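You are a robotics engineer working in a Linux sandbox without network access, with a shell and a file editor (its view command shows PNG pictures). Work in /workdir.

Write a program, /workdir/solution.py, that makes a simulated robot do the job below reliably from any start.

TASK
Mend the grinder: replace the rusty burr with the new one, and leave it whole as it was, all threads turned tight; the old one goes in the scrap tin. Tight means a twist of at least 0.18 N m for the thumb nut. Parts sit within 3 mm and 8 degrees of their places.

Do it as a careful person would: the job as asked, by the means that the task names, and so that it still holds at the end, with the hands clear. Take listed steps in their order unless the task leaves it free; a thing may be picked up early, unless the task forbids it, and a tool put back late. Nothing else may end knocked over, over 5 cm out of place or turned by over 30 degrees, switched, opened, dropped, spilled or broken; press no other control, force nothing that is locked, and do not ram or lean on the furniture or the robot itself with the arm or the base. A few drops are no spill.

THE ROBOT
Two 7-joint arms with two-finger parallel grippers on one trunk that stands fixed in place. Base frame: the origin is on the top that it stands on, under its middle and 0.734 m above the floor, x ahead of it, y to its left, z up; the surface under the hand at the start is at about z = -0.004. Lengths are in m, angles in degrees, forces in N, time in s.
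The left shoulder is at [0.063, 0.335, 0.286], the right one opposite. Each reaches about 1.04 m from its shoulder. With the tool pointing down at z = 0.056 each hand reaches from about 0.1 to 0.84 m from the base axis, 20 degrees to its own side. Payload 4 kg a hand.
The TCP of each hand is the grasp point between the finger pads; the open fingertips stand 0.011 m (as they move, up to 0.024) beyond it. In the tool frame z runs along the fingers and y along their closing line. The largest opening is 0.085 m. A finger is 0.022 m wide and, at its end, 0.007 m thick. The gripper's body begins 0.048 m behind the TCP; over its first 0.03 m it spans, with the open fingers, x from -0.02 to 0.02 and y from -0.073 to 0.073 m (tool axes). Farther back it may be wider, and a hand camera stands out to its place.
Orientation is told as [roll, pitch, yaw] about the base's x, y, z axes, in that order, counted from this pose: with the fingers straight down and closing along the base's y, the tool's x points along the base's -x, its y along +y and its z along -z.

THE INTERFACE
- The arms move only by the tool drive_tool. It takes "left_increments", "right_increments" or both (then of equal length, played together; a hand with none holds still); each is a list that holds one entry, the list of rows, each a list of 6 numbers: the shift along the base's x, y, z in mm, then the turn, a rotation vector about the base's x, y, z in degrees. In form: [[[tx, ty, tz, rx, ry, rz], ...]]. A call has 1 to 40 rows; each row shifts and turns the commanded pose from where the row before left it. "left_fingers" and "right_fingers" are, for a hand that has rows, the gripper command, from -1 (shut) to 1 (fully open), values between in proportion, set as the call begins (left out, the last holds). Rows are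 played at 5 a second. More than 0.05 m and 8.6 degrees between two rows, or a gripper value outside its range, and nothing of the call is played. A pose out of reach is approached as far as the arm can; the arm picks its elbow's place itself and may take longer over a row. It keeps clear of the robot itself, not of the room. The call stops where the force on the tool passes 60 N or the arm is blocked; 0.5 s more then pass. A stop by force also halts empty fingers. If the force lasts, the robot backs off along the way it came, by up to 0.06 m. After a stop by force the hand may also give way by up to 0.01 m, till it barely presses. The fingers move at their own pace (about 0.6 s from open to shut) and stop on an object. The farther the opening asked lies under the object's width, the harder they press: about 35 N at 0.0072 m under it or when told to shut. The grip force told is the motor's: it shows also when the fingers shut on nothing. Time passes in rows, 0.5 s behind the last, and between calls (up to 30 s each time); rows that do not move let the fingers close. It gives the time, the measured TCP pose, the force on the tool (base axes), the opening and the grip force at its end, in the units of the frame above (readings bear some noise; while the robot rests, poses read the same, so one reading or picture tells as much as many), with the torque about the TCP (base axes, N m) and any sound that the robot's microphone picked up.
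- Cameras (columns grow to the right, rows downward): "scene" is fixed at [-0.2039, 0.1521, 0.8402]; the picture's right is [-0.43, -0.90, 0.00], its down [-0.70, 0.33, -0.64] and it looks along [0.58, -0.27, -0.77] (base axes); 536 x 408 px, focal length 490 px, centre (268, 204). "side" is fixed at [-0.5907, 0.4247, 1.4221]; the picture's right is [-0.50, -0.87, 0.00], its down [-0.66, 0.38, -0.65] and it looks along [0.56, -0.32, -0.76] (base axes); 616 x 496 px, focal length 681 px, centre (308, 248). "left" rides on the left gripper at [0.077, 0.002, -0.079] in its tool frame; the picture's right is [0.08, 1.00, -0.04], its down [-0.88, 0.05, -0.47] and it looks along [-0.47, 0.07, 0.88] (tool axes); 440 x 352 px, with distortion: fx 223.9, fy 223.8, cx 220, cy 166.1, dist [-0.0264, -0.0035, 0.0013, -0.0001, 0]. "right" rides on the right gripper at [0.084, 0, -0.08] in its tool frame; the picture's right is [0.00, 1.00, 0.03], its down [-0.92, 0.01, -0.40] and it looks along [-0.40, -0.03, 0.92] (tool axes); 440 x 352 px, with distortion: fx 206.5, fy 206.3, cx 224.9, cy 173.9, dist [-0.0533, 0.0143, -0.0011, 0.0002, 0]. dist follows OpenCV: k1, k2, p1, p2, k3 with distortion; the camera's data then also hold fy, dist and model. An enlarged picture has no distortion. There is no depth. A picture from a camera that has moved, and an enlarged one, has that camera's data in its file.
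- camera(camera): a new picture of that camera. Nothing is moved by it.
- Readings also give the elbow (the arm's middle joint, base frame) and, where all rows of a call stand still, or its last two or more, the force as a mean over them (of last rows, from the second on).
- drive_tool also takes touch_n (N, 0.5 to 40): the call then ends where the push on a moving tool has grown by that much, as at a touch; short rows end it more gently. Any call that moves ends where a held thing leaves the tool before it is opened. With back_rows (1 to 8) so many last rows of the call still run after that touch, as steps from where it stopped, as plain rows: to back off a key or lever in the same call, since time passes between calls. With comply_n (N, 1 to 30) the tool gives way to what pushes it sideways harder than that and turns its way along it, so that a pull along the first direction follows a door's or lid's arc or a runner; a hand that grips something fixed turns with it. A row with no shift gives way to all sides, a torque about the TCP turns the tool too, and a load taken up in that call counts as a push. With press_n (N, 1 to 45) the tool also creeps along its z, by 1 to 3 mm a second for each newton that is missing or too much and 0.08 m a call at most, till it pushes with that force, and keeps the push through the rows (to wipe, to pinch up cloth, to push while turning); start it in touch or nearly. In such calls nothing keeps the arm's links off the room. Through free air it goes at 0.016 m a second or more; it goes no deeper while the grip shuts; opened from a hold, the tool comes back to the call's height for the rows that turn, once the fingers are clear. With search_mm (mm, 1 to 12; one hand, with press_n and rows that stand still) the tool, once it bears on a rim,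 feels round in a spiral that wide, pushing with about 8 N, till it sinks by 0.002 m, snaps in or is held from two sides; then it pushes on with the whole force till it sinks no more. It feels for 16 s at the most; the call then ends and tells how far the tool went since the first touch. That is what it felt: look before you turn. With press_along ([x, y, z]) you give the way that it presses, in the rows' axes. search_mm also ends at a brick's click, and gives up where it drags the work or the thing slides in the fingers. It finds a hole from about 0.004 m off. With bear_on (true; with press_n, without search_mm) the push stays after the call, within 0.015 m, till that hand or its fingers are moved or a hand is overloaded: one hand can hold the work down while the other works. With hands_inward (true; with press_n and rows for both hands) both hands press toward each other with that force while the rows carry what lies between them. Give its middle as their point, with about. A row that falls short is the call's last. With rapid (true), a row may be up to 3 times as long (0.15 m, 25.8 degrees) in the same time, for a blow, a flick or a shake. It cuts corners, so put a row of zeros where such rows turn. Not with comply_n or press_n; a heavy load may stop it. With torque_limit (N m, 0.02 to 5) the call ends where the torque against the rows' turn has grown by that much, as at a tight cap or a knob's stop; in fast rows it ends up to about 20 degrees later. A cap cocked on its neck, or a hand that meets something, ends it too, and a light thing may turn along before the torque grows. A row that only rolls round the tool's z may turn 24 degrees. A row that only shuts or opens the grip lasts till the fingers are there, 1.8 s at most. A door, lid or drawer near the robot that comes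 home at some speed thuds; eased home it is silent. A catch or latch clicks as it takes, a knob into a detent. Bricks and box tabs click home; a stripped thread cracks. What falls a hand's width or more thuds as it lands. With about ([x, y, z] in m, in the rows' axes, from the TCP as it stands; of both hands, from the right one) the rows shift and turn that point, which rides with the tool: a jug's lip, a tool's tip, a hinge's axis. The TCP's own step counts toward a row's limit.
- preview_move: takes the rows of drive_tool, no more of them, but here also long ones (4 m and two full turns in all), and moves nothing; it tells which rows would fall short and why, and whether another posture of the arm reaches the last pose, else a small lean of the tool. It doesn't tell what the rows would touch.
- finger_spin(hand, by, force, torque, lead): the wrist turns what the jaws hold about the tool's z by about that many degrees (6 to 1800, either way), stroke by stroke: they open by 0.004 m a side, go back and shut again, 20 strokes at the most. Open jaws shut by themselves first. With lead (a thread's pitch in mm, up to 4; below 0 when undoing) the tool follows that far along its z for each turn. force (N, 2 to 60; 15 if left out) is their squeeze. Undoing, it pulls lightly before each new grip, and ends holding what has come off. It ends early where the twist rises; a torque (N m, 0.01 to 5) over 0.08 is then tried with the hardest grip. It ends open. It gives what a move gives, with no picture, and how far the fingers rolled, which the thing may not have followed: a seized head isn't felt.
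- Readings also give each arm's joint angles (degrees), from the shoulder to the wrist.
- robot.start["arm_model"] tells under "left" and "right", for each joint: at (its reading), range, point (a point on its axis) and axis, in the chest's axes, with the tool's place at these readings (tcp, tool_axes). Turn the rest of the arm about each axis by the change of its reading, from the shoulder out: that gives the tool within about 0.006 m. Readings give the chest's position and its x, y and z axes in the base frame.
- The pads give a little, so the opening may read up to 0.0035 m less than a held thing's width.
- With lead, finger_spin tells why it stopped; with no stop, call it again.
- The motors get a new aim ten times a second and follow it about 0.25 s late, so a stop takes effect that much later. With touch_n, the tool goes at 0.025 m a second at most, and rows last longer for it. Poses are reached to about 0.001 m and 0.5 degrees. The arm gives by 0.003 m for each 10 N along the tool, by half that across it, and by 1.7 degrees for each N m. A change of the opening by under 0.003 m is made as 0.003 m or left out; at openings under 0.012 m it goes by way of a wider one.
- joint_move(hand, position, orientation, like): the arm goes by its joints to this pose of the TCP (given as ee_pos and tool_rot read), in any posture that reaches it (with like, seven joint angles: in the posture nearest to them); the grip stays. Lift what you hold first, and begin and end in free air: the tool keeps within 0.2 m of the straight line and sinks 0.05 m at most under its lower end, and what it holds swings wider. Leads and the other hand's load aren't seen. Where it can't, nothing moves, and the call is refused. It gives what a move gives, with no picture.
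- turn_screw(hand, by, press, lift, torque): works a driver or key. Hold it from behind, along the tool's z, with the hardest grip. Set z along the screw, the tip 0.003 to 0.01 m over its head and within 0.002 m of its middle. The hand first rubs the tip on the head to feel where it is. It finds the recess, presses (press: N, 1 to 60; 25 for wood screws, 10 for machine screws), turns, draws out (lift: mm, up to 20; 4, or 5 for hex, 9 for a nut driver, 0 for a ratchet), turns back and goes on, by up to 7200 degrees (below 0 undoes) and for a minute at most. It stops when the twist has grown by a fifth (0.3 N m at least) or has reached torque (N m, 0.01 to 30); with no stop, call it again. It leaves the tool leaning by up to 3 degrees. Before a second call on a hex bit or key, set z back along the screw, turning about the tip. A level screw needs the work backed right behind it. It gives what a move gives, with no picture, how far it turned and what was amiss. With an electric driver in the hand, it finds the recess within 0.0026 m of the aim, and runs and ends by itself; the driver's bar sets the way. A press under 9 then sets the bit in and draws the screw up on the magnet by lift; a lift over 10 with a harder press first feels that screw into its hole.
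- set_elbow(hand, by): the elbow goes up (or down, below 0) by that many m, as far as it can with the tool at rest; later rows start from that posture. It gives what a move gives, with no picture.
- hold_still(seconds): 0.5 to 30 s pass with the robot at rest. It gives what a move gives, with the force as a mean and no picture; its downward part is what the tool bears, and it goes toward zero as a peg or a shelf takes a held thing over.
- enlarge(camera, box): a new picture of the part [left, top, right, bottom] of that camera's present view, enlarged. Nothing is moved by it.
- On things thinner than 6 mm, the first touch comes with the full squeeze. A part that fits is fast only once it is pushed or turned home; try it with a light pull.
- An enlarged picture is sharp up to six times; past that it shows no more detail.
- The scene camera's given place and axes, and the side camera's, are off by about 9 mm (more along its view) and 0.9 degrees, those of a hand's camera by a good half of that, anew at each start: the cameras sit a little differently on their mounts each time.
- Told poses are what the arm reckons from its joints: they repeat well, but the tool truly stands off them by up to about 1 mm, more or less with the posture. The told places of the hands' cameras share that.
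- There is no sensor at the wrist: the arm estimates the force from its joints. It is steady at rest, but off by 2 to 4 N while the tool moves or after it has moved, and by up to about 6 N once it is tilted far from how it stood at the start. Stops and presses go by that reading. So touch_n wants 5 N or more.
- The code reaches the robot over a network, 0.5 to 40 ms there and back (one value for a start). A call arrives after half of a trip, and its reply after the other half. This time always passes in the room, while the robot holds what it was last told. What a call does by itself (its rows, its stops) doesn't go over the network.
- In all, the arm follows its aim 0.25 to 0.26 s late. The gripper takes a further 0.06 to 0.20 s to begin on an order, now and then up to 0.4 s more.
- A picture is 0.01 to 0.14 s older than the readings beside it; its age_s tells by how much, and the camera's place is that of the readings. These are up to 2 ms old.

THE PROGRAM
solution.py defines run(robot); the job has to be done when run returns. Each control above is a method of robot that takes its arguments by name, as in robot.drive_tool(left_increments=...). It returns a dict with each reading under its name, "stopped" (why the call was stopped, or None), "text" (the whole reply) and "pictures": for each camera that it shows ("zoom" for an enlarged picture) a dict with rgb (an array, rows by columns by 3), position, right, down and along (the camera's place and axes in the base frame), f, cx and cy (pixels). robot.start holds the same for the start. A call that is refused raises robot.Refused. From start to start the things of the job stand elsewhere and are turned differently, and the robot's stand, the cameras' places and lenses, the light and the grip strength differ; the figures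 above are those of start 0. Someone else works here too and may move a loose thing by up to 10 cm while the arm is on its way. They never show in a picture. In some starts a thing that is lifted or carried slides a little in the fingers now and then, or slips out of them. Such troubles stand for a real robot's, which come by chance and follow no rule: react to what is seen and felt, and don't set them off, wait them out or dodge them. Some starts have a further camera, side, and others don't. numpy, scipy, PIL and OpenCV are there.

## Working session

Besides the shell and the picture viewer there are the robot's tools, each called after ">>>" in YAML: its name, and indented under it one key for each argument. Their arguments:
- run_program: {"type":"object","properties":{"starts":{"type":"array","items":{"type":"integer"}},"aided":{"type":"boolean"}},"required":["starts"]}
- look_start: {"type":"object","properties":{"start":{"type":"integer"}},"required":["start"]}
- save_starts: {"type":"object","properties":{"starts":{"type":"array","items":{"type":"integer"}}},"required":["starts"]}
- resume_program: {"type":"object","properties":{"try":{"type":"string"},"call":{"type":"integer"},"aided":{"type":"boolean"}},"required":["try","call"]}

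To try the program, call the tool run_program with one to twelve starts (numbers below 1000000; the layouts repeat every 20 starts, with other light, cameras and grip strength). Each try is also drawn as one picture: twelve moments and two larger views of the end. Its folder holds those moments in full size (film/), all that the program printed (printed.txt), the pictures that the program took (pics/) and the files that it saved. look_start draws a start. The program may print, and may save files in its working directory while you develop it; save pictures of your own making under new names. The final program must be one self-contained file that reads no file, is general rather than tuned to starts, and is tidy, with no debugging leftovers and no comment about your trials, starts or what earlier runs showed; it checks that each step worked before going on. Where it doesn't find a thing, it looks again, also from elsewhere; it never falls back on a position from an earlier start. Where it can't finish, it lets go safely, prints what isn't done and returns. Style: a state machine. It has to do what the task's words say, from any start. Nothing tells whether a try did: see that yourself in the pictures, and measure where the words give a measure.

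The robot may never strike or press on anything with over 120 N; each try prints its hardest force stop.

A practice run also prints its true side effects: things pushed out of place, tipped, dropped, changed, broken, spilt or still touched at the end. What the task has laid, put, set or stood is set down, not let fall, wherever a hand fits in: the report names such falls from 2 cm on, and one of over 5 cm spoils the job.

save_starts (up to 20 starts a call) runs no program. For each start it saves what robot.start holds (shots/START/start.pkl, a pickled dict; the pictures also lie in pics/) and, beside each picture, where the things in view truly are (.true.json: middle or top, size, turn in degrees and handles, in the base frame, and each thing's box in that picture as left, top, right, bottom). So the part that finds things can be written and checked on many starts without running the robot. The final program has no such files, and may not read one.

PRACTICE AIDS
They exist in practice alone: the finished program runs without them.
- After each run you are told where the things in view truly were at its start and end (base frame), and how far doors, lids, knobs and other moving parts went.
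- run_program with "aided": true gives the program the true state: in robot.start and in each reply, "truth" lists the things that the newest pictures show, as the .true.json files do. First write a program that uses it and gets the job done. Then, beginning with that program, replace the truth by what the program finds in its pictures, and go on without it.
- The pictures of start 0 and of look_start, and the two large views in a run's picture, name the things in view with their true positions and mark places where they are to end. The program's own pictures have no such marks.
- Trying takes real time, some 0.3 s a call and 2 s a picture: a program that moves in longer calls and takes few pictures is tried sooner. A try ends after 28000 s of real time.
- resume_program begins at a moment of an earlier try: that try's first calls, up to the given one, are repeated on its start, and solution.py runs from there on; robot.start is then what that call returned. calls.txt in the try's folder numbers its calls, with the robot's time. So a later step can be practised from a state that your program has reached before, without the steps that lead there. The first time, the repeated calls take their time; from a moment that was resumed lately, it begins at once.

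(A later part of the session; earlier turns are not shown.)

```bash
cd /workdir; cat src/25_find.py src/30_arm.py src/40_parts.py
```

```text
def white_of(views):
    """The colour that white has in one camera's pictures."""
    pixels = np.vstack([view.rgb[::3, ::3].reshape(-1, 3) for view in views]).astype(float)
    white = pixels[pixels.min(1) >= np.percentile(pixels.min(1), 96)].mean(0)
    return white / white.max()


def hsv(view):
    colours = cv2.blur((view.rgb / view.white / 255).astype(np.float32), (3, 3))
    return cv2.split(cv2.cvtColor(colours, cv2.COLOR_RGB2HSV))


def outlines(mask):
    return cv2.findContours(mask.astype(np.uint8), cv2.RETR_EXTERNAL, cv2.CHAIN_APPROX_NONE)[0]


def find_leaflet(views, table):
    """The leaflet: its panel looks white from everywhere, and the space just round it does not."""
    masks = []
    for view in views:
        _, saturation, value = hsv(view)
        paper = cv2.morphologyEx(((saturation < 0.2) & (value > 0.4)).astype(np.uint8), cv2.MORPH_CLOSE, np.ones((7, 7)))
        masks.append(cv2.drawContours(paper, outlines(paper), -1, 1, cv2.FILLED))
    cell, reach = 6 * MM, 1.2
    ticks = span(reach, cell)

    def whiteness(height):
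        votes = [view.sample(mask, grid(ticks, ticks, [table + height])) for view, mask in zip(views, masks)]
        yes, seen = sum(white * shown for white, shown in votes), sum(shown * 1 for _, shown in votes)
        layer = np.clip((yes - 2.0 * (seen - yes)) / np.maximum(seen, 2), -1, 1).reshape(len(ticks), -1)
        return cv2.GaussianBlur(layer, (0, 0), 1.3)

    inner, ends = np.linspace(-0.195, 0.195, 7), np.array([-0.228, 0.228])
    probes = [(height, across, 0.572 * height, weight) for height in (0.015, 0.09, 0.17, 0.25)
              for across, weight in ((inner, 1 / 56), (ends, -1 / 32))]
    probes += [(0.015, inner, -0.02, -1 / 56), (0.28, inner, 0.16, -1 / 56)]
    layers = {height: whiteness(height) for height in {probe[0] for probe in probes}}

    def best(places):
        score, (x, y, yaw) = np.zeros(len(places)), places.T
        cos, sin = np.cos(np.radians(yaw)), np.sin(np.radians(yaw))
        for height, across, back, weight in probes:
            for side in across:
                i, j = (np.clip(np.round((v + reach) / cell), 0, len(ticks) - 1).astype(int)
                        for v in (x + side * cos - back * sin, y + side * sin + back * cos))
                score += weight * layers[height][i, j]
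        return places[score.argmax()], score.max()

    place, _ = best(grid(0.3 + span(0.6, 0.015), span(0.7, 0.015), np.arange(0, 360, 5)))
    place, score = best(place + grid(span(0.015, 0.003), span(0.015, 0.003), span(5, 1)))
    return Body(LEAFLET, upright([*place[:2], table], place[2])) if score > 0.48 else None


def find_tin(views, table):
    """The red patch that is most like a tin in size and outline."""
    found = []
    for view in views:
        hue, saturation, value = hsv(view)
        red = (abs(wrap(hue + 4)) < 14) & (saturation > 0.55) & (value > 0.15)
        for outline in outlines(cv2.morphologyEx(red.astype(np.uint8), cv2.MORPH_CLOSE, np.ones((5, 5)))):
            rim = view.onto(outline[:, 0], table + 0.02)[:, :2].astype(np.float32)
            middle, (a, b), yaw = cv2.minAreaRect(rim)
            if 0.085 < max(a, b) < 0.16 and 0.06 < min(a, b) < 0.125:
                slant = norm(view.eye[:2] - middle) / (view.eye[2] - table)
                merit = cv2.contourArea(rim) / (a * b) - 0.15 * slant - 0.2 * (not view.shows(outline[:, 0]).all())
                found.append((merit, Body(TIN, upright([*middle, table], yaw + 90 * (b > a)))))
    merit, tin = max(found, key=lambda entry: entry[0], default=(0, None))
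    return tin if merit > 0.4 else None


def busy_spots(view, height, radius, known, count=6):
    """Places at that height where the picture is rich in edges that no known body explains."""
    size = radius * view.f / (view.eye[2] - height)
    free = cv2.dilate(view.covered([*known, *view.fingers]), np.ones((9, 9))) == 0
    strength = np.clip(np.hypot(*view.slopes) / (8 * view.grain) - 1, 0, 3) * free
    busy = cv2.GaussianBlur(strength, (0, 0), 0.6 * size)
    busy -= cv2.blur(busy, (int(5 * size),) * 2)
    v, u = np.nonzero((busy == cv2.dilate(busy, np.ones((int(size) | 1,) * 2))) & (busy > 0.05))
    order = np.argsort(-busy[v, u])
    spots = view.onto(np.c_[u, v][order], height)
    return spots[norm(spots[:, :2] - [0.3, 0]) < 0.7][:count]
# ---------------------------------------------------------------- arms

PAD = 0.016  # a part is gripped this far beyond the TCP
REST = np.zeros((2, 6))  # rows that let the arm come to rest


class Trouble(Exception):
    """A step did not work."""


def tool_pose(at, yaw, pitch=0.0, beyond=0.0):
    """The tool pose that has its point beyond the TCP at a place.  Pitch raises the camera."""
    axes = turn(Z, yaw) @ turn(Y, pitch) @ np.diag([-1, 1, -1])
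    return pose(at - beyond * axes[:, 2], axes)


def heading(tool):
    return bearing(tool[:3, 1]) - 90


def straight(a, b, step=0.04):
    """Poses from a (left out) to b, each within one row of the last."""
    shift, twist = b[:3, 3] - a[:3, 3], turn_between(a, b)
    count = int(max(norm(shift) / step, norm(twist) / 8)) + 1
    return [pose(a[:3, 3] + shift * part, turn(twist, part) @ a[:3, :3]) for part in np.arange(1, count + 1) / count]


def rod(a, b, radius):
    length = norm(b - a) / MM
    axes = Rotation.align_vectors([b - a], [Z])[0].as_matrix()
    return Body([Bar((-radius, -radius, -radius), (radius, radius, length + radius))], pose(a, axes))


def fingers(opening):
    half = opening / 2 / MM
    tip = 24.5 - 57 + np.sqrt(57 ** 2 - (half - 5) ** 2)
    return [Bar((-wide, half + inner, tip - back), (wide, half + outer, tip - front), yaw) for yaw in (0, 180)
            for wide, inner, outer, back, front in ((12, -0.3, 9, 40, -1), (9, 6, 16, 60, 10), (20, 4, 32, 75, 40))]


def hand_balls(opening):
    """Balls (x, y, z, radius) in the tool frame that cover fingers, body, camera and wrist."""
    half = opening / 2
    pairs = [(half + 0.004, 0.012, 0.013), (half + 0.006, -0.008, 0.014), (half + 0.016, -0.034, 0.022),
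             (0.030 + half / 2, -0.064, 0.026)]
    return np.array([(0, side * y, z, radius) for y, z, radius in pairs for side in (-1, 1)]
                    + [(0, 0, -z, 0.046) for z in (0.10, 0.14, 0.18, 0.22, 0.26)]
                    + [(0.085, 0, -0.09, 0.034), (0.06, 0, -0.13, 0.036)])


class Arm:
    """One arm with its gripper and its hand camera."""

    def __init__(self, robot, side):
        self.robot, self.side, self.reading = robot, side, robot.start
        model = robot.start["arm_model"][side]
        joints = np.array(model["point"])
        self.shoulder = robot.start["chest position"] + np.r_[joints[0, :2], joints[1, 2]]
        self.links = norm(np.diff([joints[1], joints[3], joints[5], model["tcp"]], axis=0))
        self.mirror = np.array([1, np.sign(self.shoulder[1]), 1])
        self.swing = np.sign(model["axis"][0][2])
        aside = self.mirror * [0.2, 0.6, 0.43]
        self.home = tool_pose(aside, self.easy_yaw(aside))
        self.fix, self.white, self.calibrated = np.zeros(6), np.ones(3), False
        self.lens = View(robot.start["pictures"][side], self.fix)
        self.lens.told = inverse(self.tool) @ self.lens.told
        self.take(robot.start)

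    # readings

    def take(self, reading):
        """Take over a reading after which the commanded pose, aim, is the measured one."""
        self.reading = reading
        self.aim, self.samples = self.tool, 1

    def read(self, name):
        return np.array(self.reading[f"{self.side}_{name}"])

    @property
    def tool(self):
        axes = Rotation.from_euler("xyz", self.read("tool_rot"), degrees=True).as_matrix()
        return pose(self.read("ee_pos"), axes @ np.diag([-1, 1, -1]))

    @property
    def opening(self):
        return float(self.read("gripper_width"))

    def bodies(self):
        """This arm, as something for the other to keep clear of."""
        chain = [self.shoulder * [1, 1, 0], self.shoulder, self.read("elbow"),
                 carry(self.tool, -Z * self.links[2]), self.tool[:3, 3]]
        return [rod(a, b, 46) for a, b in zip(chain, chain[1:])]

    # pictures

    def picture(self, box):
        picture = self.robot.enlarge(camera=self.side, box=[int(edge) for edge in box])["pictures"]["zoom"]
        return View(picture, self.fix, self.white, [Body(fingers(self.opening), self.tool)])

    def look(self, at, radius):
        """An enlarged view of what lies within a radius of a point."""
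        near = carry(inverse(self.tool), at) + max(radius, 0.03) * unit(grid(*[(-1, 0, 1)] * 3))
        pixels = np.clip(self.lens.project(near), 0, self.lens.size)
        half = np.clip(np.max(np.ptp(pixels, axis=0) / self.lens.size), 0.18, 1) * self.lens.size / 2
        middle = np.clip((pixels.min(0) + pixels.max(0)) / 2, half, self.lens.size - half)
        return self.picture([*(middle - half), *(middle + half)])

    def look_round(self):
        """Two views that cover all that the fingers leave free."""
        return [self.picture(np.multiply(box, np.tile(self.lens.size, 2)))
                for box in ((0, 0, 0.6, 0.6), (0.4, 0, 1, 0.6))]

    # planning

    def easy_yaw(self, at):
        """The yaw with the wrist in the middle of its range: the camera faces the shoulder."""
        return bearing(at - self.shoulder) + 180

    def posture(self, tools):
        """Elbow, wrist and the joints' least distance from their limits, with the elbow up."""
        upper, fore, hand = self.links
        ahead, along = tools[:, :3, 0], tools[:, :3, 2]
        wrist = tools[:, :3, 3] - hand * along
        far, out = norm(wrist - self.shoulder), unit(wrist - self.shoulder)
        cosine = np.clip((upper ** 2 + far ** 2 - fore ** 2) / (2 * upper * far), -1, 1)[:, None]
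        elbow = self.shoulder + upper * (cosine * out + np.sqrt(1 - cosine ** 2) * unit(Z - out * out[:, 2:]))
        forearm = unit(wrist - elbow)
        fold = np.degrees(np.arccos(np.clip((far ** 2 - upper ** 2 - fore ** 2) / (2 * upper * fore), -1, 1)))
        bend = np.degrees(np.arccos((forearm * along).sum(1)))
        roll = bearing([(forearm * ahead).sum(1), (forearm * tools[:, :3, 1]).sum(1)])
        return elbow, wrist, np.min([fold - 15, 141 - fold, bend - 10, 114 - bend, (175 - abs(roll)) / 2,
                                     165 - abs(bearing(out.T)), (far * norm(out[:, :2]) - 0.15) / (3 * MM)], 0)

    def room(self, tools, opening, bodies, load=()):
        """For each tool pose, the gap between the bodies and the hand, forearm and load."""
        elbow, wrist, _ = self.posture(tools)
        balls = np.vstack([hand_balls(opening), np.c_[np.reshape(load, (-1, 3)), np.zeros(len(load))]])
        centres = np.hstack([balls[:, :3] @ tools[:, :3, :3].transpose(0, 2, 1) + tools[:, None, :3, 3],
                             np.linspace(wrist, elbow, 7, axis=1)])
        return np.min([body.distance(centres) - np.r_[balls[:, 3], [0.052] * 7] for body in bodies], (0, 2))

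    def merit(self, tools, rise, opening, bodies):
        """How well the tool can go to each pose and straight up from it: under 0 not, 1 with ease."""
        tools = np.array([shifted(tool, Z * up) for tool in tools for up in np.linspace(0, rise, 4)])
        ease = np.array([self.posture(tools)[2] / 25, (self.room(tools, opening, bodies) - 0.003) / 0.03])
        ease = ease.reshape(2, -1, 4).min(2)
        return np.minimum(ease.min(0), 1) + 0.02 * np.clip(ease, 0, 3).sum(0) * (ease.min(0) > 0)

    def arc(self, a, b, height, bulge):
        """Poses from over a to over b: round the shoulder, at that height at least, and within reach."""
        outs = [(tool[:3, 3] - self.shoulder)[:2] for tool in (a, b)]
        yaws = [bearing(out) + 180 + wrap(heading(tool) - bearing(out) - 180) for out, tool in zip(outs, (a, b))]
        leans = [pose(axes=turn(Z, -yaw) @ tool[:3, :3]) for yaw, tool in zip(yaws, (a, b))]
        ends = np.array([[bearing(out), norm(out), max(tool[2, 3], height) - self.shoulder[2], yaw]
                         for out, tool, yaw in zip(outs, (a, b), yaws)])
        count = int(max(*abs(ends[1] - ends[0]) / [3, 0.025, 0.025, 7], abs(bulge) / 0.01)) + 2
        for part in np.linspace(0, 1, count):
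            angle, far, up, yaw = ends[0] + part * (ends[1] - ends[0])
            out, axes = turn(Z, angle)[:, 0], turn(Z, yaw) @ turn(turn_between(*leans), part) @ leans[0][:3, :3]
            at = (far + bulge * np.sin(np.pi * part)) * out + up * Z
            wrist = at - self.links[2] * axes[:, 2]
            beyond = norm(wrist[:2]) - np.sqrt(max((self.links[:2].sum() - 0.014) ** 2 - wrist[2] ** 2, 0))
            yield pose(self.shoulder + at - max(beyond, 0) * unit(wrist * [1, 1, 0]), axes)

    def route(self, goal, bodies, load=()):
        """The lowest way up, across and down that is in reach and clear of the bodies."""
        start, routes = self.aim, []
        for height, bulge in itertools.product(np.arange(min(start[2, 3], goal[2, 3]), 0.48, 0.03), (0, 0.1, -0.1)):
            corners = [start, *self.arc(start, goal, height, bulge), goal]
            path = np.array([start] + [tool for a, b in zip(corners, corners[1:]) for tool in straight(a, b)])
            room, ease = self.room(path, self.opening, bodies, load), self.posture(path)[2]
            need = np.min([room[end] - 0.003 + 0.2 * norm(path[:, :2, 3] - path[end, :2, 3]) for end in (0, -1)], 0)
            if ease.min() > min(0, ease[0] - 1):
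                routes.append(((room - np.minimum(need, 0.03)).min(), path[1:]))
                if routes[-1][0] > 0:
                    break
        spare, path = max(routes, key=lambda entry: entry[0], default=(-1, None))
        if spare < -0.018:
            raise Trouble("there is no clear way for the hand")
        return path

    # moves

    def drive(self, rows, opening=None, **options):
        """Play rows of shifts (m) and turns; give why they were stopped, if they were."""
        if opening is not None:
            options[f"{self.side}_fingers"] = float(np.clip(opening / 0.0425 - 1, -1, 1))
        for some in np.split(np.array(rows), range(40, len(rows), 40)):
            options[f"{self.side}_increments"] = [(some / [MM, MM, MM, 1, 1, 1]).tolist()]
            self.reading = self.robot.drive_tool(**options)
            for row in some:
                self.aim = shifted(turned(self.aim, row[3:], self.aim[:3, 3]), row[:3])
            astray = norm((self.tool - self.aim)[:3, 3]) > 0.005 or norm(turn_between(self.tool, self.aim)) > 3
            if self.reading["stopped"] or astray or "press_n" in options:
                self.take(self.reading)
                return self.reading["stopped"] or "the hand did not follow"
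        return None

    def follow(self, path, **options):
        rows = [np.r_[b[:3, 3] - a[:3, 3], turn_between(a, b)] for a, b in zip([self.aim, *path], path)]
        return self.drive([*rows, *REST], **options)

    def go(self, path, **options):
        """Follow a path through free air.  The poses reached scatter round the aim, which their mean corrects."""
        stopped = self.follow(path, **options)
        if stopped:
            raise Trouble(stopped)
        shift, twist = (self.tool - self.aim)[:3, 3], turn_between(self.aim, self.tool)
        self.samples = min(self.samples + 1, 8) if norm(shift) < 1.6 * MM and norm(twist) < 1.2 else 1
        self.aim = shifted(turned(self.aim, twist / self.samples, self.aim[:3, 3]), shift / self.samples)

    def move(self, goal, step=0.03, **options):
        self.go(straight(self.aim, goal, step), **options)

    def rise(self, by, step=0.015, **options):
        self.move(shifted(self.aim, Z * by), step, **options)

    def feel(self, goal, step=0.002):
        """Move gently; tell whether something was touched on the way."""
        return bool(self.follow(straight(self.aim, goal, step), touch_n=6))

    def roll(self, angle, rise=0.0, step=23.5):
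        """Turn about the tool's own axis, counterclockwise from above."""
        count = int(abs(angle) / step) + 1
        stopped = self.drive([np.r_[Z * rise, -self.tool[:3, 2] * angle] / count] * count)
        if stopped:
            raise Trouble(stopped)

    def jaws(self, opening):
        self.drive(REST[:1], opening)

    def stow(self):
        """Go up and out to the arm's own side, into a posture with every joint near its middle."""
        at = self.home[:3, 3]
        self.take(self.robot.joint_move(
            hand=self.side, position=at.tolist(), orientation=[0, 0, float(wrap(self.easy_yaw(at)))],
            like=[float(self.swing * bearing(at - self.shoulder)), 0, 0, 87, 0, 93, 0]))
# ---------------------------------------------------------------- parts

SHAFT_TOP = 0.1883  # heights on the grinder count from the table, at scale 1
THREAD_PITCH = 1.0 * MM


class Part(Body):
    """A part of the grinder.  Its frame lies on its axis, at its foot.

    seat is the height of its foot on the grinder.  It is gripped at the height hold, where it is
    width across, with the tool at that pitch and at one of those yaws.  It looks the same again
    after a turn by period (0: after any turn).  place is "grinder", "table", "tin" or "hand".
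    """

    def __init__(self, name, shape, seat, hold, width, pitch=0.0, period=0.0, yaws=range(0, 360, 15)):
        super().__init__(shape, pose())
        self.name, self.seat, self.hold, self.width = name, seat * MM, hold * MM, width * MM
        self.pitch, self.period, self.yaws = pitch, period, yaws
        self.place, self.seat_yaw = "grinder", 0.0

    @property
    def opening(self):
        return self.width * self.scale + 0.015

    def grasp(self, yaw):
        """The tool's pose in the part's frame."""
        return tool_pose(Z * self.hold * self.scale, yaw, self.pitch, PAD)

    def turns(self, half, step):
        """Copies of the part, turned about its axis."""
        angles = span(min(half, self.period / 2), step)
        return [self.moved(self.frame @ upright((0, 0, 0), angle)) for angle in angles]
```

```bash
cd /workdir; sed -n 1,330p src/50_job.py
```

```text
# ---------------------------------------------------------------- the job

# Places to look over the table from, for the left hand: x, y, z, yaw and pitch.
LOOKOUTS = (((0.47, 0.22, 0.43, 180, 28), (0.42, 0.20, 0.42, 180, 0), (0.18, 0.06, 0.43, 145, 0)),
            ((0.36, 0.42, 0.42, 195, 15), (0.62, 0.06, 0.40, 165, 35), (0.30, 0.00, 0.42, 110, 10)))
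HOVER = 0.055


class Job:
    """The state machine.  Each state is a method that returns the next one."""

    def __init__(self, robot):
        self.robot = robot
        self.arm, self.idle = Arm(robot, "left"), Arm(robot, "right")
        self.nut = Part("thumb nut", NUT, 176.5, 11.3, 24.6)
        self.crank = Part("crank", CRANK, 165, 10.5, 20, period=360, yaws=(0, 180, -10, 10, 170, 190))
        self.hopper = Part("hopper", HOPPER, 85, 68, 19.2, period=120)
        self.old = Part("rusty burr", BURR, 85, 35.5, 17.2, pitch=30)
        self.new = Part("new burr", BURR, 85, 35.5, 17.2, pitch=30)
        self.new.place = "table"
        self.parts = [self.nut, self.crank, self.hopper, self.old, self.new]
        self.steps = [(self.nut, "table"), (self.crank, "table"), (self.hopper, "table"), (self.old, "tin"),
                      (self.new, "grinder"), (self.hopper, "grinder"), (self.crank, "grinder"), (self.nut, "grinder")]
        self.base, self.case = Body(BASE, pose()), Body(CASE, pose())
        self.known, self.tin, self.leaflet = [Body(STAND, pose())], None, None
        self.table, self.views, self.rounds = -0.005, [], 0
        self.in_hand, self.setbacks = None, 0

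    def run(self):
        state = self.start
        while state:
            try:
                state = state()
            except (Trouble, self.robot.Refused) as trouble:
                print("Setback:", trouble)
                self.setbacks += 1
                state = self.recover if self.setbacks <= 8 else self.give_up

    @property
    def part(self):
        return self.steps[0][0]

    @property
    def goal(self):
        return self.steps[0][1]

    # what is where

    def grinder(self):
        return [self.base, self.case, *(part for part in self.parts if part.place == "grinder")]

    def seat(self, part):
        return upright(self.base.at + Z * part.seat * part.scale, part.seat_yaw)

    def clearing(self, part):
        """How far a part rises from its seat till it is off the shaft."""
        return (SHAFT_TOP - part.seat) * part.scale

    def obstacles(self, *without):
        without = [*without, *(part for part in self.parts if part.place == "hand")]
        return [body for body in self.known if body not in without] + self.idle.bodies()

    def hiding(self, body):
        return [other for other in self.grinder() if other is not body and other in self.known]

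    def load(self):
        """Points of the held part, in the tool frame."""
        return () if self.in_hand is None else self.part.moved(self.in_hand).corners()[::3]

    def holding(self):
        return self.part.place == "hand" and self.arm.opening > 0.003

    def stand_grinder(self, hopper):
        """Place the whole grinder by its hopper."""
        for body in (self.base, self.case, *self.parts):
            body.scale = hopper.scale
        self.base.frame = self.case.frame = upright(hopper.at - Z * self.hopper.seat * hopper.scale, self.crank.seat_yaw)
        for part in self.grinder()[2:]:
            part.frame = self.seat(part)

    # getting about

    def travel(self, goal):
        arm = self.arm
        if arm.posture(arm.tool[None])[0][0, 2] - arm.read("elbow")[2] > 0.12:
            arm.take(self.robot.set_elbow(hand=arm.side, by=0.2))
        arm.go(arm.route(goal, self.obstacles(), self.load()))

    def use(self, arm):
        """Put the working arm away if it is the other one's turn."""
        if arm is not self.arm:
            self.travel(self.arm.home)
            self.arm, self.idle = self.idle, self.arm

    def best_view(self, arm, body, yaws=span(150, 15), pitch=0.0, height=0.09):
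        """The best of these tool poses to see a body from, and its merit."""
        top = np.r_[body.middle[:2], body.corners()[:, 2].max() + height]
        tools = [tool_pose(top, arm.easy_yaw(top) + yaw, pitch) for yaw in yaws]
        merits = arm.merit(tools, 0, 0.085, self.obstacles())
        return tools[merits.argmax()], merits.max()

    def best_grasp(self, arm, part):
        """The tool pose in the part's frame that best serves for taking it and for putting it at its goal."""
        grasps = np.array([part.grasp(yaw) for yaw in part.yaws])
        take = self.access(arm, part, part.place, part.frame @ grasps)
        put = np.ones(len(grasps))
        if self.goal != "table":
            put = self.access(arm, part, self.goal, (self.tin.frame if self.goal == "tin" else self.seat(part)) @ grasps)
        merits = np.minimum(take, np.maximum(put if part.period else put.max(), 0.01)) + 0.01 * take
        return grasps[merits.argmax()], merits.max()

    def access(self, arm, part, place, tools):
        if place == "grinder":
            return arm.merit(tools, max(self.clearing(part) + 0.015, HOVER), part.opening, self.obstacles(part, *self.grinder()))
        return arm.merit(tools, HOVER, part.opening, self.obstacles(part, self.tin if place == "tin" else None))

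    def best_put(self, at, place):
        """The best tool pose that stands the held part at a point, and its merit."""
        tools = [upright(at, yaw) @ inverse(self.in_hand) for yaw in range(0, 360, 15)]
        merits = self.access(self.arm, self.part, place, tools)
        if place == "table":
            gaps = self.arm.room(np.array(tools), self.part.opening, self.obstacles(), self.load())
            merits = np.minimum(merits, (gaps - 0.01) / 0.04)
        return tools[merits.argmax()], merits.max()

    def free_spot(self, shared):
        """A tool pose that stands the held part on clear table, if need be in reach of both arms."""
        bodies = self.obstacles()
        feet = np.vstack([body.corners()[body.corners()[:, 2] < 0.02] for body in bodies if body in self.known])
        table = cv2.convexHull(feet[:, :2].astype(np.float32))
        spots = self.base.at + grid(span(0.45, 0.02), span(0.45, 0.02), [0])
        inside = np.array([cv2.pointPolygonTest(table, spot[:2].tolist(), True) for spot in spots])
        gap = np.min([body.distance(spots + Z * up) for body in bodies for up in (0.01, 0.16)], 0)
        stretch = np.max([abs(norm((spots - arm.shoulder)[:, :2]) - 0.48) for arm in (self.arm, self.idle)[:1 + shared]], 0)
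        cost = (norm(spots - self.base.at) + 4 * np.maximum(stretch, 0.1) - 6 * np.minimum(gap, 0.11)
                - 2 * np.minimum(inside, 0.08) + 9 * (inside < 0.03))
        found = []
        for spot in spots[np.argsort(cost)[:120:3]]:
            found.append(self.best_put(np.r_[spot[:2], self.table], "table"))
            if found[-1][1] > 0.7:
                break
        tool, merit = max(found, key=lambda entry: entry[1])
        if merit <= 0:
            raise Trouble(f"there is no room to put the {self.part.name} down")
        return tool

    def stroke(self):
        """The least and the greatest yaw between which the hand can turn the nut freely."""
        yaws = self.arm.easy_yaw(self.base.at) + span(130, 10)
        tools = [upright(self.seat(self.nut)[:3, 3]) @ self.nut.grasp(yaw) for yaw in yaws]
        free = self.access(self.arm, self.nut, "grinder", tools) > 0.25
        runs = [[yaw for yaw, _ in run] for clear, run in itertools.groupby(zip(yaws, free), lambda entry: entry[1]) if clear]
        longest = max(runs, key=len, default=[])
        if len(longest) < 5:
            raise Trouble("there is no room to turn the nut")
        return longest[0], longest[-1]

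    # seeing

    def sweep(self, lookouts):
        """Pictures of the table from both hands."""
        views = []
        for arm in (self.arm, self.idle):
            self.use(arm)
            own = []
            for *at, yaw, pitch in lookouts:
                self.travel(tool_pose(arm.mirror * at, arm.mirror[1] * yaw, pitch))
                own += arm.look_round()
            arm.white[:] = white_of(own)
            views += own
        return views

    def candidates(self, views, body, foot, scales=(1,)):
        """Where in the views the body may stand with its foot at that height, the likeliest first."""
        found, known = [], self.obstacles(body, *(self.grinder() if body in self.grinder() else ()))
        middle = foot + 0.65 * np.ptp(body.moved(pose()).corners()[:, 2])
        for view in views:
            for spot in busy_spots(view, middle, 0.7 * body.radius, known):
                for scale in scales:
                    trial = Body(body.shape, upright([*spot[:2], foot]), body.scale * scale)
                    found.append((view.slide(trial, 0.6 * body.radius), trial))
        distinct = []
        for score, trial in sorted(found, key=lambda entry: -entry[0]):
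            if score > 0.2 and all(norm(trial.at - other.at) > 0.03 for other in distinct):
                distinct.append(trial)
        return distinct[:4]

    def sight(self, body, half=0.006, loose=0.5 * MM, lean=0.0, yaws=(0,)):
        """Measure a body that should be near its pose; give the pose found, or None."""
        view, others = self.arm.look(body.middle, body.radius + half), self.hiding(body)
        trials = [body.moved(body.frame @ upright((0, 0, 0), yaw)) for yaw in yaws]
        seen = view.best_of(trials, half, others, (X, Y, Z) if loose > MM else (X, Y))
        share = view.fit(seen, np.diag([0.002, 0.002, loose]), np.diag([lean, lean, 3 * (len(yaws) > 1)]), others)
        return seen.frame if share > SURE else None

    def sight_part(self, part, **leeway):
        frame = self.sight(part, yaws=span(min(12, part.period), 3), **leeway)
        if frame is not None:
            part.frame = frame
        return frame is not None

    def sight_grinder(self):
        marker = self.hopper if self.hopper.place == "grinder" else self.base
        frame = self.sight(marker)
        if frame is None:
            raise Trouble("the grinder is not where it was")
        by = frame[:3, 3] - marker.at
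        for body in self.grinder():
            body.frame = shifted(body.frame, by * [1, 1, 0])

    def sight_in_hand(self):
        """Measure how the part sits in the fingers."""
        part, tool = self.part, self.arm.tool
        ahead, across, along = tool[:3, :3].T
        held = part.moved(tool @ self.in_hand)
        view, others = self.arm.look(carry(tool, Z * PAD), min(held.radius, 0.055) + 0.012), self.hiding(part)
        for leans, yaws, half in ((span(18, 3), [0], 0.008), ([0], span(12, 3) if part is self.hopper else [0], MM)):
            held = view.best_of([part.moved(turned(held.frame, across * lean, carry(tool, Z * PAD)) @ upright((0, 0, 0), yaw))
                                 for lean in leans for yaw in yaws], half, others, (ahead, along))
        spin = held.frame[:3, 2] * 3 * (part.period > 0)
        if view.fit(held, [ahead * 0.002, across * MM, along * 0.002], [ahead * 0.5, across * 3, spin], others) < SURE:
            raise Trouble(f"the {part.name} does not sit well in the fingers")
        self.in_hand = inverse(tool) @ held.frame

    def calibrate(self, body, sized=True):
        """Look at a body from several sides, to correct the working hand's camera."""
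        views = []
        for yaws, pitch, height in (((0, -15, 15, -45, 45), 0, 0.17), ((-90, -75, -105, -60, -120), 0, 0.10),
                                    ((0, -15, 15, -45, 45, -90, 90), 28, 0.12), ((90, 75, 105, 60, 120), 0, 0.10),
                                    ((90, 75, 105, 60, 120), 0, 0.15)):
            for yaw in yaws:
                tool, merit = self.best_view(self.arm, body, [yaw], pitch, height)
                if merit > 0.15:
                    self.travel(tool)
                    views.append(self.arm.look(body.middle, body.radius + 0.02))
                    break
        mark = Z * (0.056 if body.shape is HOPPER else body.moved(pose()).corners()[:, 2].max() / body.scale)
        self.arm.calibrated = len(views) > 2 and calibrate(views, body, mark, sized) < MM
        if not self.arm.calibrated:
            self.arm.fix[:] = 0
        return self.arm.calibrated

    # states

    def start(self):
        for arm in (self.arm, self.idle):
            arm.rise((arm.home - arm.tool)[2, 3], opening=0.085)
            arm.stow()
        return self.survey

    def survey(self):
        """Find the leaflet, the tin, the grinder and the new burr."""
        self.views += self.sweep(LOOKOUTS[self.rounds % 2])
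        self.rounds += 1
        self.leaflet, self.tin = find_leaflet(self.views, self.table), find_tin(self.views, self.table)
        self.known = self.known[:1] + [body for body in (self.leaflet, self.tin) if body]
        if not self.tin:
            raise Trouble("the scrap tin is not to be seen")
        return self.measure

    def measure(self):
        """Measure the grinder closely, and with it the table's height and the hand's camera."""
        for hopper in self.candidates(self.views, self.hopper, self.table + self.hopper.seat, (0.95, 1, 1.05)):
            self.stand_grinder(hopper)
            self.use(max((self.arm, self.idle), key=lambda arm: min(self.best_grasp(arm, self.hopper)[1], 0.9)))
            if self.calibrate(hopper, sized=False):
                break
        else:
            raise Trouble("the grinder is not to be seen")
        self.stand_grinder(hopper)
        self.table = self.base.at[2]
        self.known += [self.base, self.case, self.old, self.hopper, self.nut]
        view = self.arm.look(self.crank.at, 0.095)
        for part in (self.crank, self.hopper):
            part.frame = view.best_of(part.turns(180, 2), MM, self.hiding(part)).frame
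            if not self.sight_part(part, lean=3 * (part is self.crank)):
                raise Trouble(f"the {part.name} is not to be seen")
            part.seat_yaw = yaw_of(part.frame)
        self.stand_grinder(hopper)
        self.known += [self.crank]
        burrs = self.candidates(self.views, self.new, self.table)
        if not burrs:
            raise Trouble("the new burr is not to be seen")
        self.new.frame = burrs[0].frame
        self.known += [self.new]
        return self.approach

    def approach(self):
        """Bring the better placed hand over the next part, and see just where that is."""
        part = self.part
        self.use(max((self.arm, self.idle), key=lambda arm: min(self.best_grasp(arm, part)[1], 0.3)))
        if not self.arm.calibrated:
            target = self.hopper if self.best_view(self.arm, self.hopper)[1] > 0.5 else part
            if not self.calibrate(target.moved(target.frame)):
                raise Trouble(f"the {self.arm.side} hand's camera could not be checked")
        grasp, merit = self.best_grasp(self.arm, part)
        if merit <= 0:
            raise Trouble(f"the {part.name} is out of reach")
        rise = max(HOVER, self.clearing(part) - 0.02) if part.place == "grinder" else HOVER
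        if part is self.nut and part.place == "grinder":
            grasp = part.grasp(self.stroke()[0] - yaw_of(part.frame))
        self.arm.jaws(part.opening)
        self.travel(shifted(part.frame @ grasp, Z * rise))
        if part.place == "grinder":
            self.sight_grinder()
        loose = 0.003 if part is self.nut and part.place == "grinder" else 0.5 * MM
        if not self.sight_part(part, half=0.006 if part.place == "grinder" else 0.018, loose=loose, lean=3 * (part is self.crank)) and part.place != "grinder":
            return self.search
        self.grasp = grasp
        return self.grip

    def search(self):
        """Look round for a part that is not where it was."""
        part = self.part
        self.arm.jaws(0.085)
        for yaws, height in (((0, -30, 30, -60, 60), 0.2), ((-90, -60, -120), 0.26), ((90, 60, 120), 0.26)):
            tool, merit = self.best_view(self.arm, part, yaws, 20, height)
            if merit > 0:
                self.travel(tool)
                for body in self.candidates(self.arm.look_round(), part, self.table):
                    frame = self.sight(body, yaws=span(part.period / 2, 5))
                    if frame is not None:
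                        part.frame = frame
                        return self.approach
        raise Trouble(f"the {self.part.name} is not where it was")

    def grip(self):
        arm, part = self.arm, self.part
        if part.place == "grinder" and part is not self.nut:
            part.frame = upright(self.seat(part)[:3, 3], yaw_of(part.frame))
```

```bash
cd /workdir; sed -n 331,800p src/50_job.py; cat dev/hooks.py dev/viz.py dev/ed.py dev/build.py dev/sumry.sh
```

```text
        goal = upright(part.at, yaw_of(part.frame)) @ self.grasp
        arm.move(shifted(goal, Z * (arm.tool - goal)[2, 3]))
        arm.move(goal, touch_n=9)
        arm.jaws(0)
        if abs(arm.opening - part.width * part.scale) > 0.003:
            raise Trouble(f"the fingers missed the {part.name}")
        self.in_hand = inverse(arm.tool) @ part.frame
        screwed = part is self.nut and part.place == "grinder"
        if screwed:
            return self.unscrew
        part.place = "hand"
        return self.lift

    def unscrew(self):
        """Turn the nut off stroke by stroke, till it follows a light pull."""
        arm, (low, high) = self.arm, self.stroke()
        turns = max(0, (self.nut.frame - self.seat(self.nut))[2, 3] / THREAD_PITCH)
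        start = shifted(arm.aim, -Z * THREAD_PITCH * turns)
        while turns < 14:
            arm.roll(high - low, THREAD_PITCH * (high - low) / 360)
            turns += (high - low) / 360
            if turns > 6.3:
                if not arm.feel(shifted(arm.aim, Z * 0.005), MM):
                    self.nut.place = "hand"
                    return self.lift
            arm.jaws(self.nut.opening)
            arm.roll(low - high, (start - arm.aim)[2, 3] + THREAD_PITCH * min(turns, 6))
            arm.jaws(0)
            if abs(arm.opening - self.nut.width * self.nut.scale) > 0.003:
                raise Trouble("the fingers missed the thumb nut")
        raise Trouble("the thumb nut does not come off")

    def lift(self):
        """Raise the part straight up, clear of the shaft if it is on it."""
        arm, foot = self.arm, (self.arm.tool @ self.in_hand)[:3, 3]
        if norm((foot - self.base.at)[:2]) < 0.03:
            rise = self.base.at[2] + SHAFT_TOP * self.base.scale + 0.015 - foot[2]
            arm.rise(max(rise, 0), touch_n=14)
        else:
            arm.rise(max(self.table + 0.04 - foot[2], 0))
        self.sight_in_hand()
        return self.mount if self.goal == "grinder" else self.set_down

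    def set_down(self):
        """Stand the part in the tin, or else on the table."""
        arm, part, place = self.arm, self.part, "table"
        if self.goal == "tin":
            goal, merit = self.best_put(np.r_[self.tin.at[:2], self.table + 0.004], "tin")
            place = "tin" if merit > 0 else "table"
        if place == "table":
            goal = self.free_spot(shared=self.goal != "table")
        self.travel(shifted(goal, Z * 0.045))
        self.sight_in_hand()
        arm.move(shifted(goal, Z * 0.012), touch_n=9)
        if not arm.feel(shifted(goal, -Z * 0.012)) or not self.holding():
            raise Trouble(f"the {part.name} did not come down on the {place}")
        self.let_go(place)
        return self.check

    def let_go(self, place):
        part = self.part
        frame = self.arm.tool @ self.in_hand
        part.place, part.frame, self.in_hand = place, upright(frame[:3, 3], yaw_of(frame)), None
        if place == "table":
            part.frame[2, 3] = self.table
        self.arm.jaws(part.opening)
        rise = max(HOVER, self.clearing(part) - 0.02) if place == "grinder" else HOVER
        self.arm.rise(rise)

    def mount(self):
        """Lower the part over the shaft, down to its seat."""
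        arm, part = self.arm, self.part
        if part is self.nut:
            part.seat_yaw = self.stroke()[1] - heading(inverse(self.in_hand))
        elif not part.period:
            part.seat_yaw = yaw_of(self.best_put(self.seat(part)[:3, 3], "grinder")[0] @ self.in_hand)

        def over(height):
            return shifted(self.seat(part), Z * height) @ inverse(self.in_hand)

        def gap():
            return (arm.tool @ self.in_hand - self.seat(part))[2, 3]

        if self.access(arm, part, "grinder", [over(0)])[0] <= 0:
            return self.set_down
        clear = self.clearing(part)
        self.travel(shifted(over(clear + 0.025), -0.04 * unit(over(0)[:3, 0] * [1, 1, 0])))
        self.sight_grinder()
        arm.move(over(clear + 0.025))
        arm.move(over(clear + 0.012))
        self.sight_in_hand()
        arm.move(over(clear + 0.004), 0.005)
        home = 0.0085 if part is self.nut else 0.0025
        goal = over(-0.005)
        for attempt in range(6):
            arm.feel(goal, 0.003)
            if not self.holding():
                raise Trouble(f"the {part.name} left the fingers")
            if gap() < home:
                break
            if attempt % 2:
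                arm.drive(REST, press_n=8, search_mm=3, press_along=[0, 0, -1])
                goal = shifted(goal, (arm.tool - goal)[:3, 3] * [0.5, 0.5, 0])
            else:
                arm.move(shifted(goal, Z * ((arm.tool - goal)[2, 3] + 0.003)))
        else:
            raise Trouble(f"the {part.name} does not go down the shaft")
        if part is self.nut:
            return self.screw_on
        self.let_go("grinder")
        return self.check

    def screw_on(self):
        """Turn the nut down stroke by stroke, till it is seen to go no lower."""
        arm, nut, (low, high) = self.arm, self.nut, self.stroke()
        feed, heights = THREAD_PITCH * (high - low) / 360, []
        nut.frame = upright((arm.tool @ self.in_hand)[:3, 3])
        arm.drive([np.r_[-Z * MM, 0, 0, 0]])
        while len(heights) * feed < 0.014:
            arm.roll(low - high, -feed)
            arm.jaws(nut.opening)
            nut.place, self.in_hand = "grinder", None
            arm.roll(high - low)
            if not self.sight_part(nut, half=0.002, loose=0.002):
                raise Trouble("the thumb nut is not on the shaft")
            heights.append(nut.at[2] - self.seat(nut)[2, 3])
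            arm.move(nut.frame @ nut.grasp(high))
            if len(heights) > 2 and heights[-3] - heights[-1] < feed:
                break
            arm.jaws(nut.width * nut.scale - 0.004)
        if heights[-1] > 0.002:
            raise Trouble("the thumb nut does not run down its thread")
        return self.tighten

    def tighten(self):
        arm = self.arm
        arm.jaws(0)
        for _ in range(12):
            arm.roll(-5)
        arm.jaws(self.nut.opening)
        arm.rise(HOVER)
        return self.check

    def check(self):
        """See that the part is where the step was to put it."""
        part = self.part
        if not self.sight_part(part, loose=0.002 if part.place == "grinder" else 0.5 * MM):
            raise Trouble(f"the {part.name} is not where it was put")
        if part.place == self.goal:
            self.steps.pop(0)
            self.setbacks = 0
        return self.approach if self.steps else self.finish

    def recover(self):
        """After a setback: draw the hand clear, and take the step up again from where things are."""
        arm, part = self.arm, self.part
        arm.drive(REST)
        if self.new not in self.known:
            return self.survey
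        if self.holding():
            return self.lift
        if part.place == "hand":
            frame = arm.tool @ self.in_hand
            part.place, part.frame = "table", upright([*frame[:2, 3], self.table], yaw_of(frame))
            if norm(part.at - self.base.at) < 0.004:
                part.place, part.frame = "grinder", self.seat(part)
        self.in_hand = None
        arm.jaws(part.opening)
        arm.follow(straight(arm.aim, shifted(arm.aim, Z * np.clip(0.3 - arm.tool[2, 3], 0, 0.1)), 0.02))
        return self.approach

    def finish(self):
        self.travel(self.arm.home)
        print("The grinder is mended.")

    def give_up(self):
        print("Not done:", ", ".join(f"{part.name} to the {goal}" for part, goal in self.steps))


def run(robot):
    Job(robot).run()
# ======== development hooks (not part of the final program)
import time as _time, pickle as _pickle, traceback as _tb, os as _os
np.set_printoptions(precision=1, suppress=True, linewidth=250)
_LOG=open('log.txt','w'); _T={}; _N=[0]; _t=[0.0]; _JOB=[None]
_os.makedirs('fits',exist_ok=True); _os.makedirs('state',exist_ok=True)
def _log(*a): print('%3d %5.0f'%(_N[0],_t[0]),*a,file=_LOG,flush=True)
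class _Robot:
    def __init__(s,r): s.r=r; s.start=r.start; s.Refused=r.Refused; s.upd(r.start)
    def upd(s,o):
        for t in o.get('truth') or []: _T[t['name']]=dict(t,n=_N[0])
    def __getattr__(s,name):
        def call(**kw):
            _N[0]+=1
            o=getattr(s.r,name)(**kw); s.upd(o); _t[0]=o.get('time',_t[0])
            if name not in ('enlarge','camera','preview_move'):
                h=kw.get('hand') or ('left' if 'left_increments' in kw else 'right')
                extra=[x for x in o['text'].split('\n') if not x.startswith(('time','left_','right_','chest','left joints','right joints'))]
                opts={k:(round(v,2) if isinstance(v,float) else v) for k,v in kw.items() if 'increments' not in k and k not in('hand','like','position','orientation')}
                _log('   .',name[:5],h[0],len(kw.get(h+'_increments',[[]])[0]),opts or '',np.array(o[h+'_ee_pos'])*1000,o[h+'_tool_rot'],'F',o[h+'_contact_force'],'Mz',o[h+'_ft_torque'][2],'w %.1f'%(o[h+'_gripper_width']*1000),o[h+'_finger_force'],'q',np.array(o[h+'_joint angles']).astype(int),extra or '')
                if 'heard' in o['text']: _log('HEARD',extra)
            return o
        return call
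_NAMES={id(NUT):['thumb nut'],id(CRANK):['grinder crank'],id(HOPPER):['brass hopper'],id(BURR):['burr','rusty burr'],id(BASE):['grinder base']}
_fit=View.fit
def _fit2(self,body,shifts,turns=(),others=()):
    import inspect
    share=_fit(self,body,shifts,turns,others); who=inspect.stack()[1].function
    if who=='calibrate': return share
    c=body.moved(pose()).corners(); mid=(c.min(0)+c.max(0))/2
    if body.shape is BASE: mid[2]=c.max(0)[2]/2
    mid=carry(body.frame,mid); names=_NAMES.get(id(body.shape),['?']); ts=[_T[n] for n in names if n in _T]; tr=''
    if ts:
        t=min(ts,key=lambda t:norm(mid-t['centre'])); tr='ERR %s yaw %.0f tilt(true) %s%s'%((mid-t['centre'])*1000,wrap(yaw_of(body.frame)-t['yaw']),t['tilt'],'' if t['n']==_N[0] else ' stale')
        if body.shape is NUT: tr+=' nutyaw %s'%t['yaw']
    _log('fit',who,names[0],'%.2f'%share,body.at*1000,'yaw %.1f tilt %.1f'%(yaw_of(body.frame),tilt_of(body.frame)),tr)
    im=np.ascontiguousarray(self.rgb[:,:,::-1]).copy()
    P,_=body.edges(self.eye,[*others,*self.fingers])
    for u in self.project(P): cv2.circle(im,tuple(np.clip(np.round(u*16),-1e6,1e6).astype(int).tolist()),10,(0,255,0),-1,cv2.LINE_AA,4)
    cv2.putText(im,'%d %s %.2f'%(_N[0],who,share),(4,16),0,.5,(255,255,0),1); cv2.imwrite('fits/%03d.jpg'%_N[0],im)
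    _pickle.dump(dict(frame=body.frame,scale=body.scale,name=names[0],fix=self.fix.copy(),tool=_JOB[0].arm.tool,opening=_JOB[0].arm.opening,who=who,truth=dict(_T),in_hand=_JOB[0].in_hand),open('fits/%03d.pkl'%_N[0],'wb'))
    return share
View.fit=_fit2
_cal=calibrate
def calibrate(views,body,point,sized):
    w=_cal(views,body,point,sized); _log('CAL',len(views),'worst %.2f'%(w*1000),'fix',views[0].fix[:3]*1000,np.degrees(views[0].fix[3:]),'at',body.at*1000,'s %.4f'%body.scale); return w
_SHAPES=dict(NUT=NUT,CRANK=CRANK,HOPPER=HOPPER,BURR=BURR,BASE=BASE,CASE=CASE,TIN=TIN,LEAFLET=LEAFLET,STAND=STAND)
class _P(_pickle.Pickler):
    def persistent_id(s,o):
        if isinstance(o,_Robot): return 'robot'
        for k,v in _SHAPES.items():
            if o is v: return k
        if isinstance(o,type) and o.__name__ in ('Job','Arm','Part','Body','View','Bar','Lathe'): return o.__name__
def _wrap_state(name):
    f=getattr(Job,name)
    def g(self,*a):
        _log('STATE',name,self.steps[0][0].name if self.steps else '',self.arm.side,'cpu %.0f'%_time.process_time())
        v,self.views=self.views,[]; _P(open('state/%03d_%s.pkl'%(_N[0],name),'wb')).dump(self); self.views=v
        try: return f(self,*a)
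        except Exception as e: _log('TROUBLE',name,repr(e),[(x.name,x.lineno) for x in _tb.extract_tb(e.__traceback__)][1:]); raise
    setattr(Job,name,g)
for _n in 'start survey measure approach search grip unscrew lift set_down mount screw_on tighten check recover finish give_up right_up inspect follow_grinder'.split():
    if hasattr(Job,_n): _wrap_state(_n)
def run(robot):
    r=_Robot(robot); t0=_time.time(); res='/workdir/dev/resume.txt'
    if 'arm_model' not in robot.start or robot.start.get('time',1)>0.5:
        path=open(res).read().strip()
        class U(_pickle.Unpickler):
            def persistent_load(s,k): return r if k=='robot' else globals()[k]
        job=U(open(path,'rb')).load(); n,name=_os.path.basename(path)[:-4].split('_',1); _N[0]=int(n); job.start=getattr(job,name)
    else: job=Job(r)
    _JOB[0]=job
    if 'start' in job.__dict__:
        first=job.__dict__.pop('start'); Job.start=lambda self:first
    import builtins; globals()["print"]=lambda *a,**k: builtins.print(*a,**k) if k or a[0]!="Setback:" else None
    job.run(); _log('END real %.0f'%(_time.time()-t0))
import sys; sys.path.insert(0,'/workdir/dev')
from main import *
import json,pickle,glob
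np.set_printoptions(precision=2,suppress=True,linewidth=200)
def load(path,fix,fingers=()):
    p=json.load(open(path+'.json')); p['rgb']=cv2.imread(path+'.png')[:,:,::-1].copy(); return View(p,fix,1.0,fingers)
def overlay(view,bodies,others=(),k=2,label=None):
    im=cv2.resize(np.ascontiguousarray(view.rgb[:,:,::-1]),None,fx=k,fy=k,interpolation=cv2.INTER_CUBIC)
    for b in bodies:
        P,_=b.edges(view.eye,[o for o in [*bodies,*others,*view.fingers] if o is not b])
        for u in (view.project(P)+.5)*k-.5: cv2.circle(im,tuple(np.clip(np.round(u*16),-1e6,1e6).astype(int).tolist()),14,(0,255,0),-1,cv2.LINE_AA,4)
    if label: cv2.putText(im,label,(4,18),0,0.55,(255,255,0),2)
    return im
def sheet(ims,cols,path='/tmp/m.png'):
    h=max(i.shape[0] for i in ims); w=max(i.shape[1] for i in ims)
    S=np.zeros((h*((len(ims)+cols-1)//cols),w*cols,3),np.uint8)
    for n,i in enumerate(ims): S[n//cols*h:n//cols*h+i.shape[0],n%cols*w:n%cols*w+i.shape[1]]=i
    cv2.imwrite(path,S)
import main as _m
def job_at(path):
    class U(pickle.Unpickler):
        def persistent_load(s,k): return None if k=='robot' else getattr(_m,k)
    return U(open(path,'rb')).load()
def rep(f,*pairs):
    p='/workdir/src/'+f if not f.startswith('/') else f; s=open(p).read()
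    for a,b in zip(pairs[::2],pairs[1::2]):
        assert s.count(a)==1,(f,s.count(a),a)
        s=s.replace(a,b)
    open(p,'w').write(s)
def fn(f,name,new):
    import re
    p='/workdir/src/'+f; s=open(p).read()
    m=re.search(r'^( *)def '+name+r'\(.*?\n(?=\n+(?:\1(?:def |@|# |class )|\S)|\Z)',s,re.S|re.M); assert m,name
    s=s[:m.start()]+new.lstrip('\n')+s[m.end():] if new.strip() else s[:m.start()]+s[m.end():].lstrip('\n')
    open(p,'w').write(s)
import glob,sys
src='\n\n'.join(open(f).read() for f in sorted(glob.glob('/workdir/src/*.py')))
open('/workdir/dev/main.py','w').write(src)
if len(sys.argv)>1:
    extra='' if sys.argv[1]=='final' else '\n\n'+open('/workdir/dev/'+sys.argv[1]).read()
    open('/workdir/solution.py','w').write(src+extra)
#!/bin/bash
for d in /workdir/runs/$1_start*; do echo "== $(basename $d) $(tail -1 $d/log.txt) searches $(grep -c search_mm $d/log.txt) minshare $(grep ' fit ' $d/log.txt | sed 's/.* \(0\.[0-9][0-9]\) \[.*ERR.*/\1/' | sort | head -4 | cut -c1-4| tr '\n' ' ')"; grep -E 'TROUBLE|HEARD|STATE search' $d/log.txt | uniq -f2 | cut -c1-170 | head -${2:-6}; done
```

```bash
cd /workdir; bash dev/sumry.sh 021 10; ls runs/021_start0 runs/021_start0/film; cat runs/021_start0/printed.txt | head -20
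```

```text
== 021_start0 385   715 END real 780 searches 1 minshare 0.21 0.23 0.23 0.23 
 77   193 TROUBLE unscrew Trouble('the hand did not follow') [('unscrew', 1126), ('roll', 730)]
169   384 TROUBLE mount Trouble('stopped in row 4 (left hand): the held thing left the tool; the commanded pose is now the measured one') [('mount', 1193), ('travel', 863
205   465 TROUBLE lift Trouble('stopped in row 5 (right hand): the held thing left the tool; the commanded pose is now the measured one') [('lift', 1146), ('rise', 719), 
237   521 HEARD ['heard: thud', 'stopped in row 14 (right hand): the held thing left the tool; the commanded pose is now the measured one']
237   521 TROUBLE mount Trouble('stopped in row 14 (right hand): the held thing left the tool; the commanded pose is now the measured one') [('mount', 1193), ('travel', 8
243   529 STATE search crank right cpu 40
255   543 TROUBLE search Trouble('the crank is not where it was') [('search', 1101)]
261   552 STATE search crank right cpu 44
273   566 TROUBLE search Trouble('the crank is not where it was') [('search', 1101)]
279   575 STATE search crank right cpu 48
== 021_start1 346   715 END real 816 searches 1 minshare 0.56 0.60 0.61 0.63 
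132   309 TROUBLE approach Trouble("the left hand's camera could not be checked") [('approach', 1071)]
== 021_start2 392   760 END real 919 searches 6 minshare 0.00 0.02 0.28 0.51 
134   297 STATE search new burr right cpu 29
213   440 TROUBLE mount Trouble('the crank does not go down the shaft') [('mount', 1213)]
269   533 TROUBLE screw_on Trouble('the thumb nut does not run down its thread') [('screw_on', 1238)]
== 021_start3 316   669 END real 810 searches 1 minshare 0.04 0.56 0.61 0.65 
143   344 STATE search new burr left cpu 28
== 021_start4 101   212 END real 246 searches 0 minshare 0.71 0.72 0.78 0.84 
 77   188 HEARD ['heard: thud', 'stopped in row 9 (right hand): the held thing left the tool; the commanded pose is now the measured one']
 77   188 TROUBLE set_down Trouble('stopped in row 9 (right hand): the held thing left the tool; the commanded pose is now the measured one') [('set_down', 1158), ('trave
 80   192 TROUBLE approach Trouble('the thumb nut is out of reach') [('approach', 1074)]
== 021_start5 947  1265 END real 1597 searches 6 minshare 0.46 0.58 0.61 0.65 
319   515 TROUBLE screw_on Trouble('the thumb nut does not run down its thread') [('screw_on', 1238)]
== 021_start6 259   548 END real 575 searches 0 minshare 0.59 0.64 0.66 0.77 
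155   359 TROUBLE approach Trouble("the left hand's camera could not be checked") [('approach', 1071)]
== 021_start7 297   600 END real 743 searches 1 minshare 0.54 0.58 0.65 0.65 
112   264 TROUBLE lift Trouble('stopped in row 9 (right hand): the held thing left the tool; the commanded pose is now the measured one') [('lift', 1144), ('rise', 719), 
runs/021_start0:
calls.txt
film
film.png
fits
log.txt
pics
printed.txt
solution.py
state

runs/021_start0/film:
00_0s.png
01_32s.png
02_69s.png
03_101s.png
04_136s.png
05_178s.png
06_233s.png
07_292s.png
08_369s.png
09_472s.png
10_584s.png
11_715s.png
Not done: crank to the grinder, thumb nut to the grinder
```

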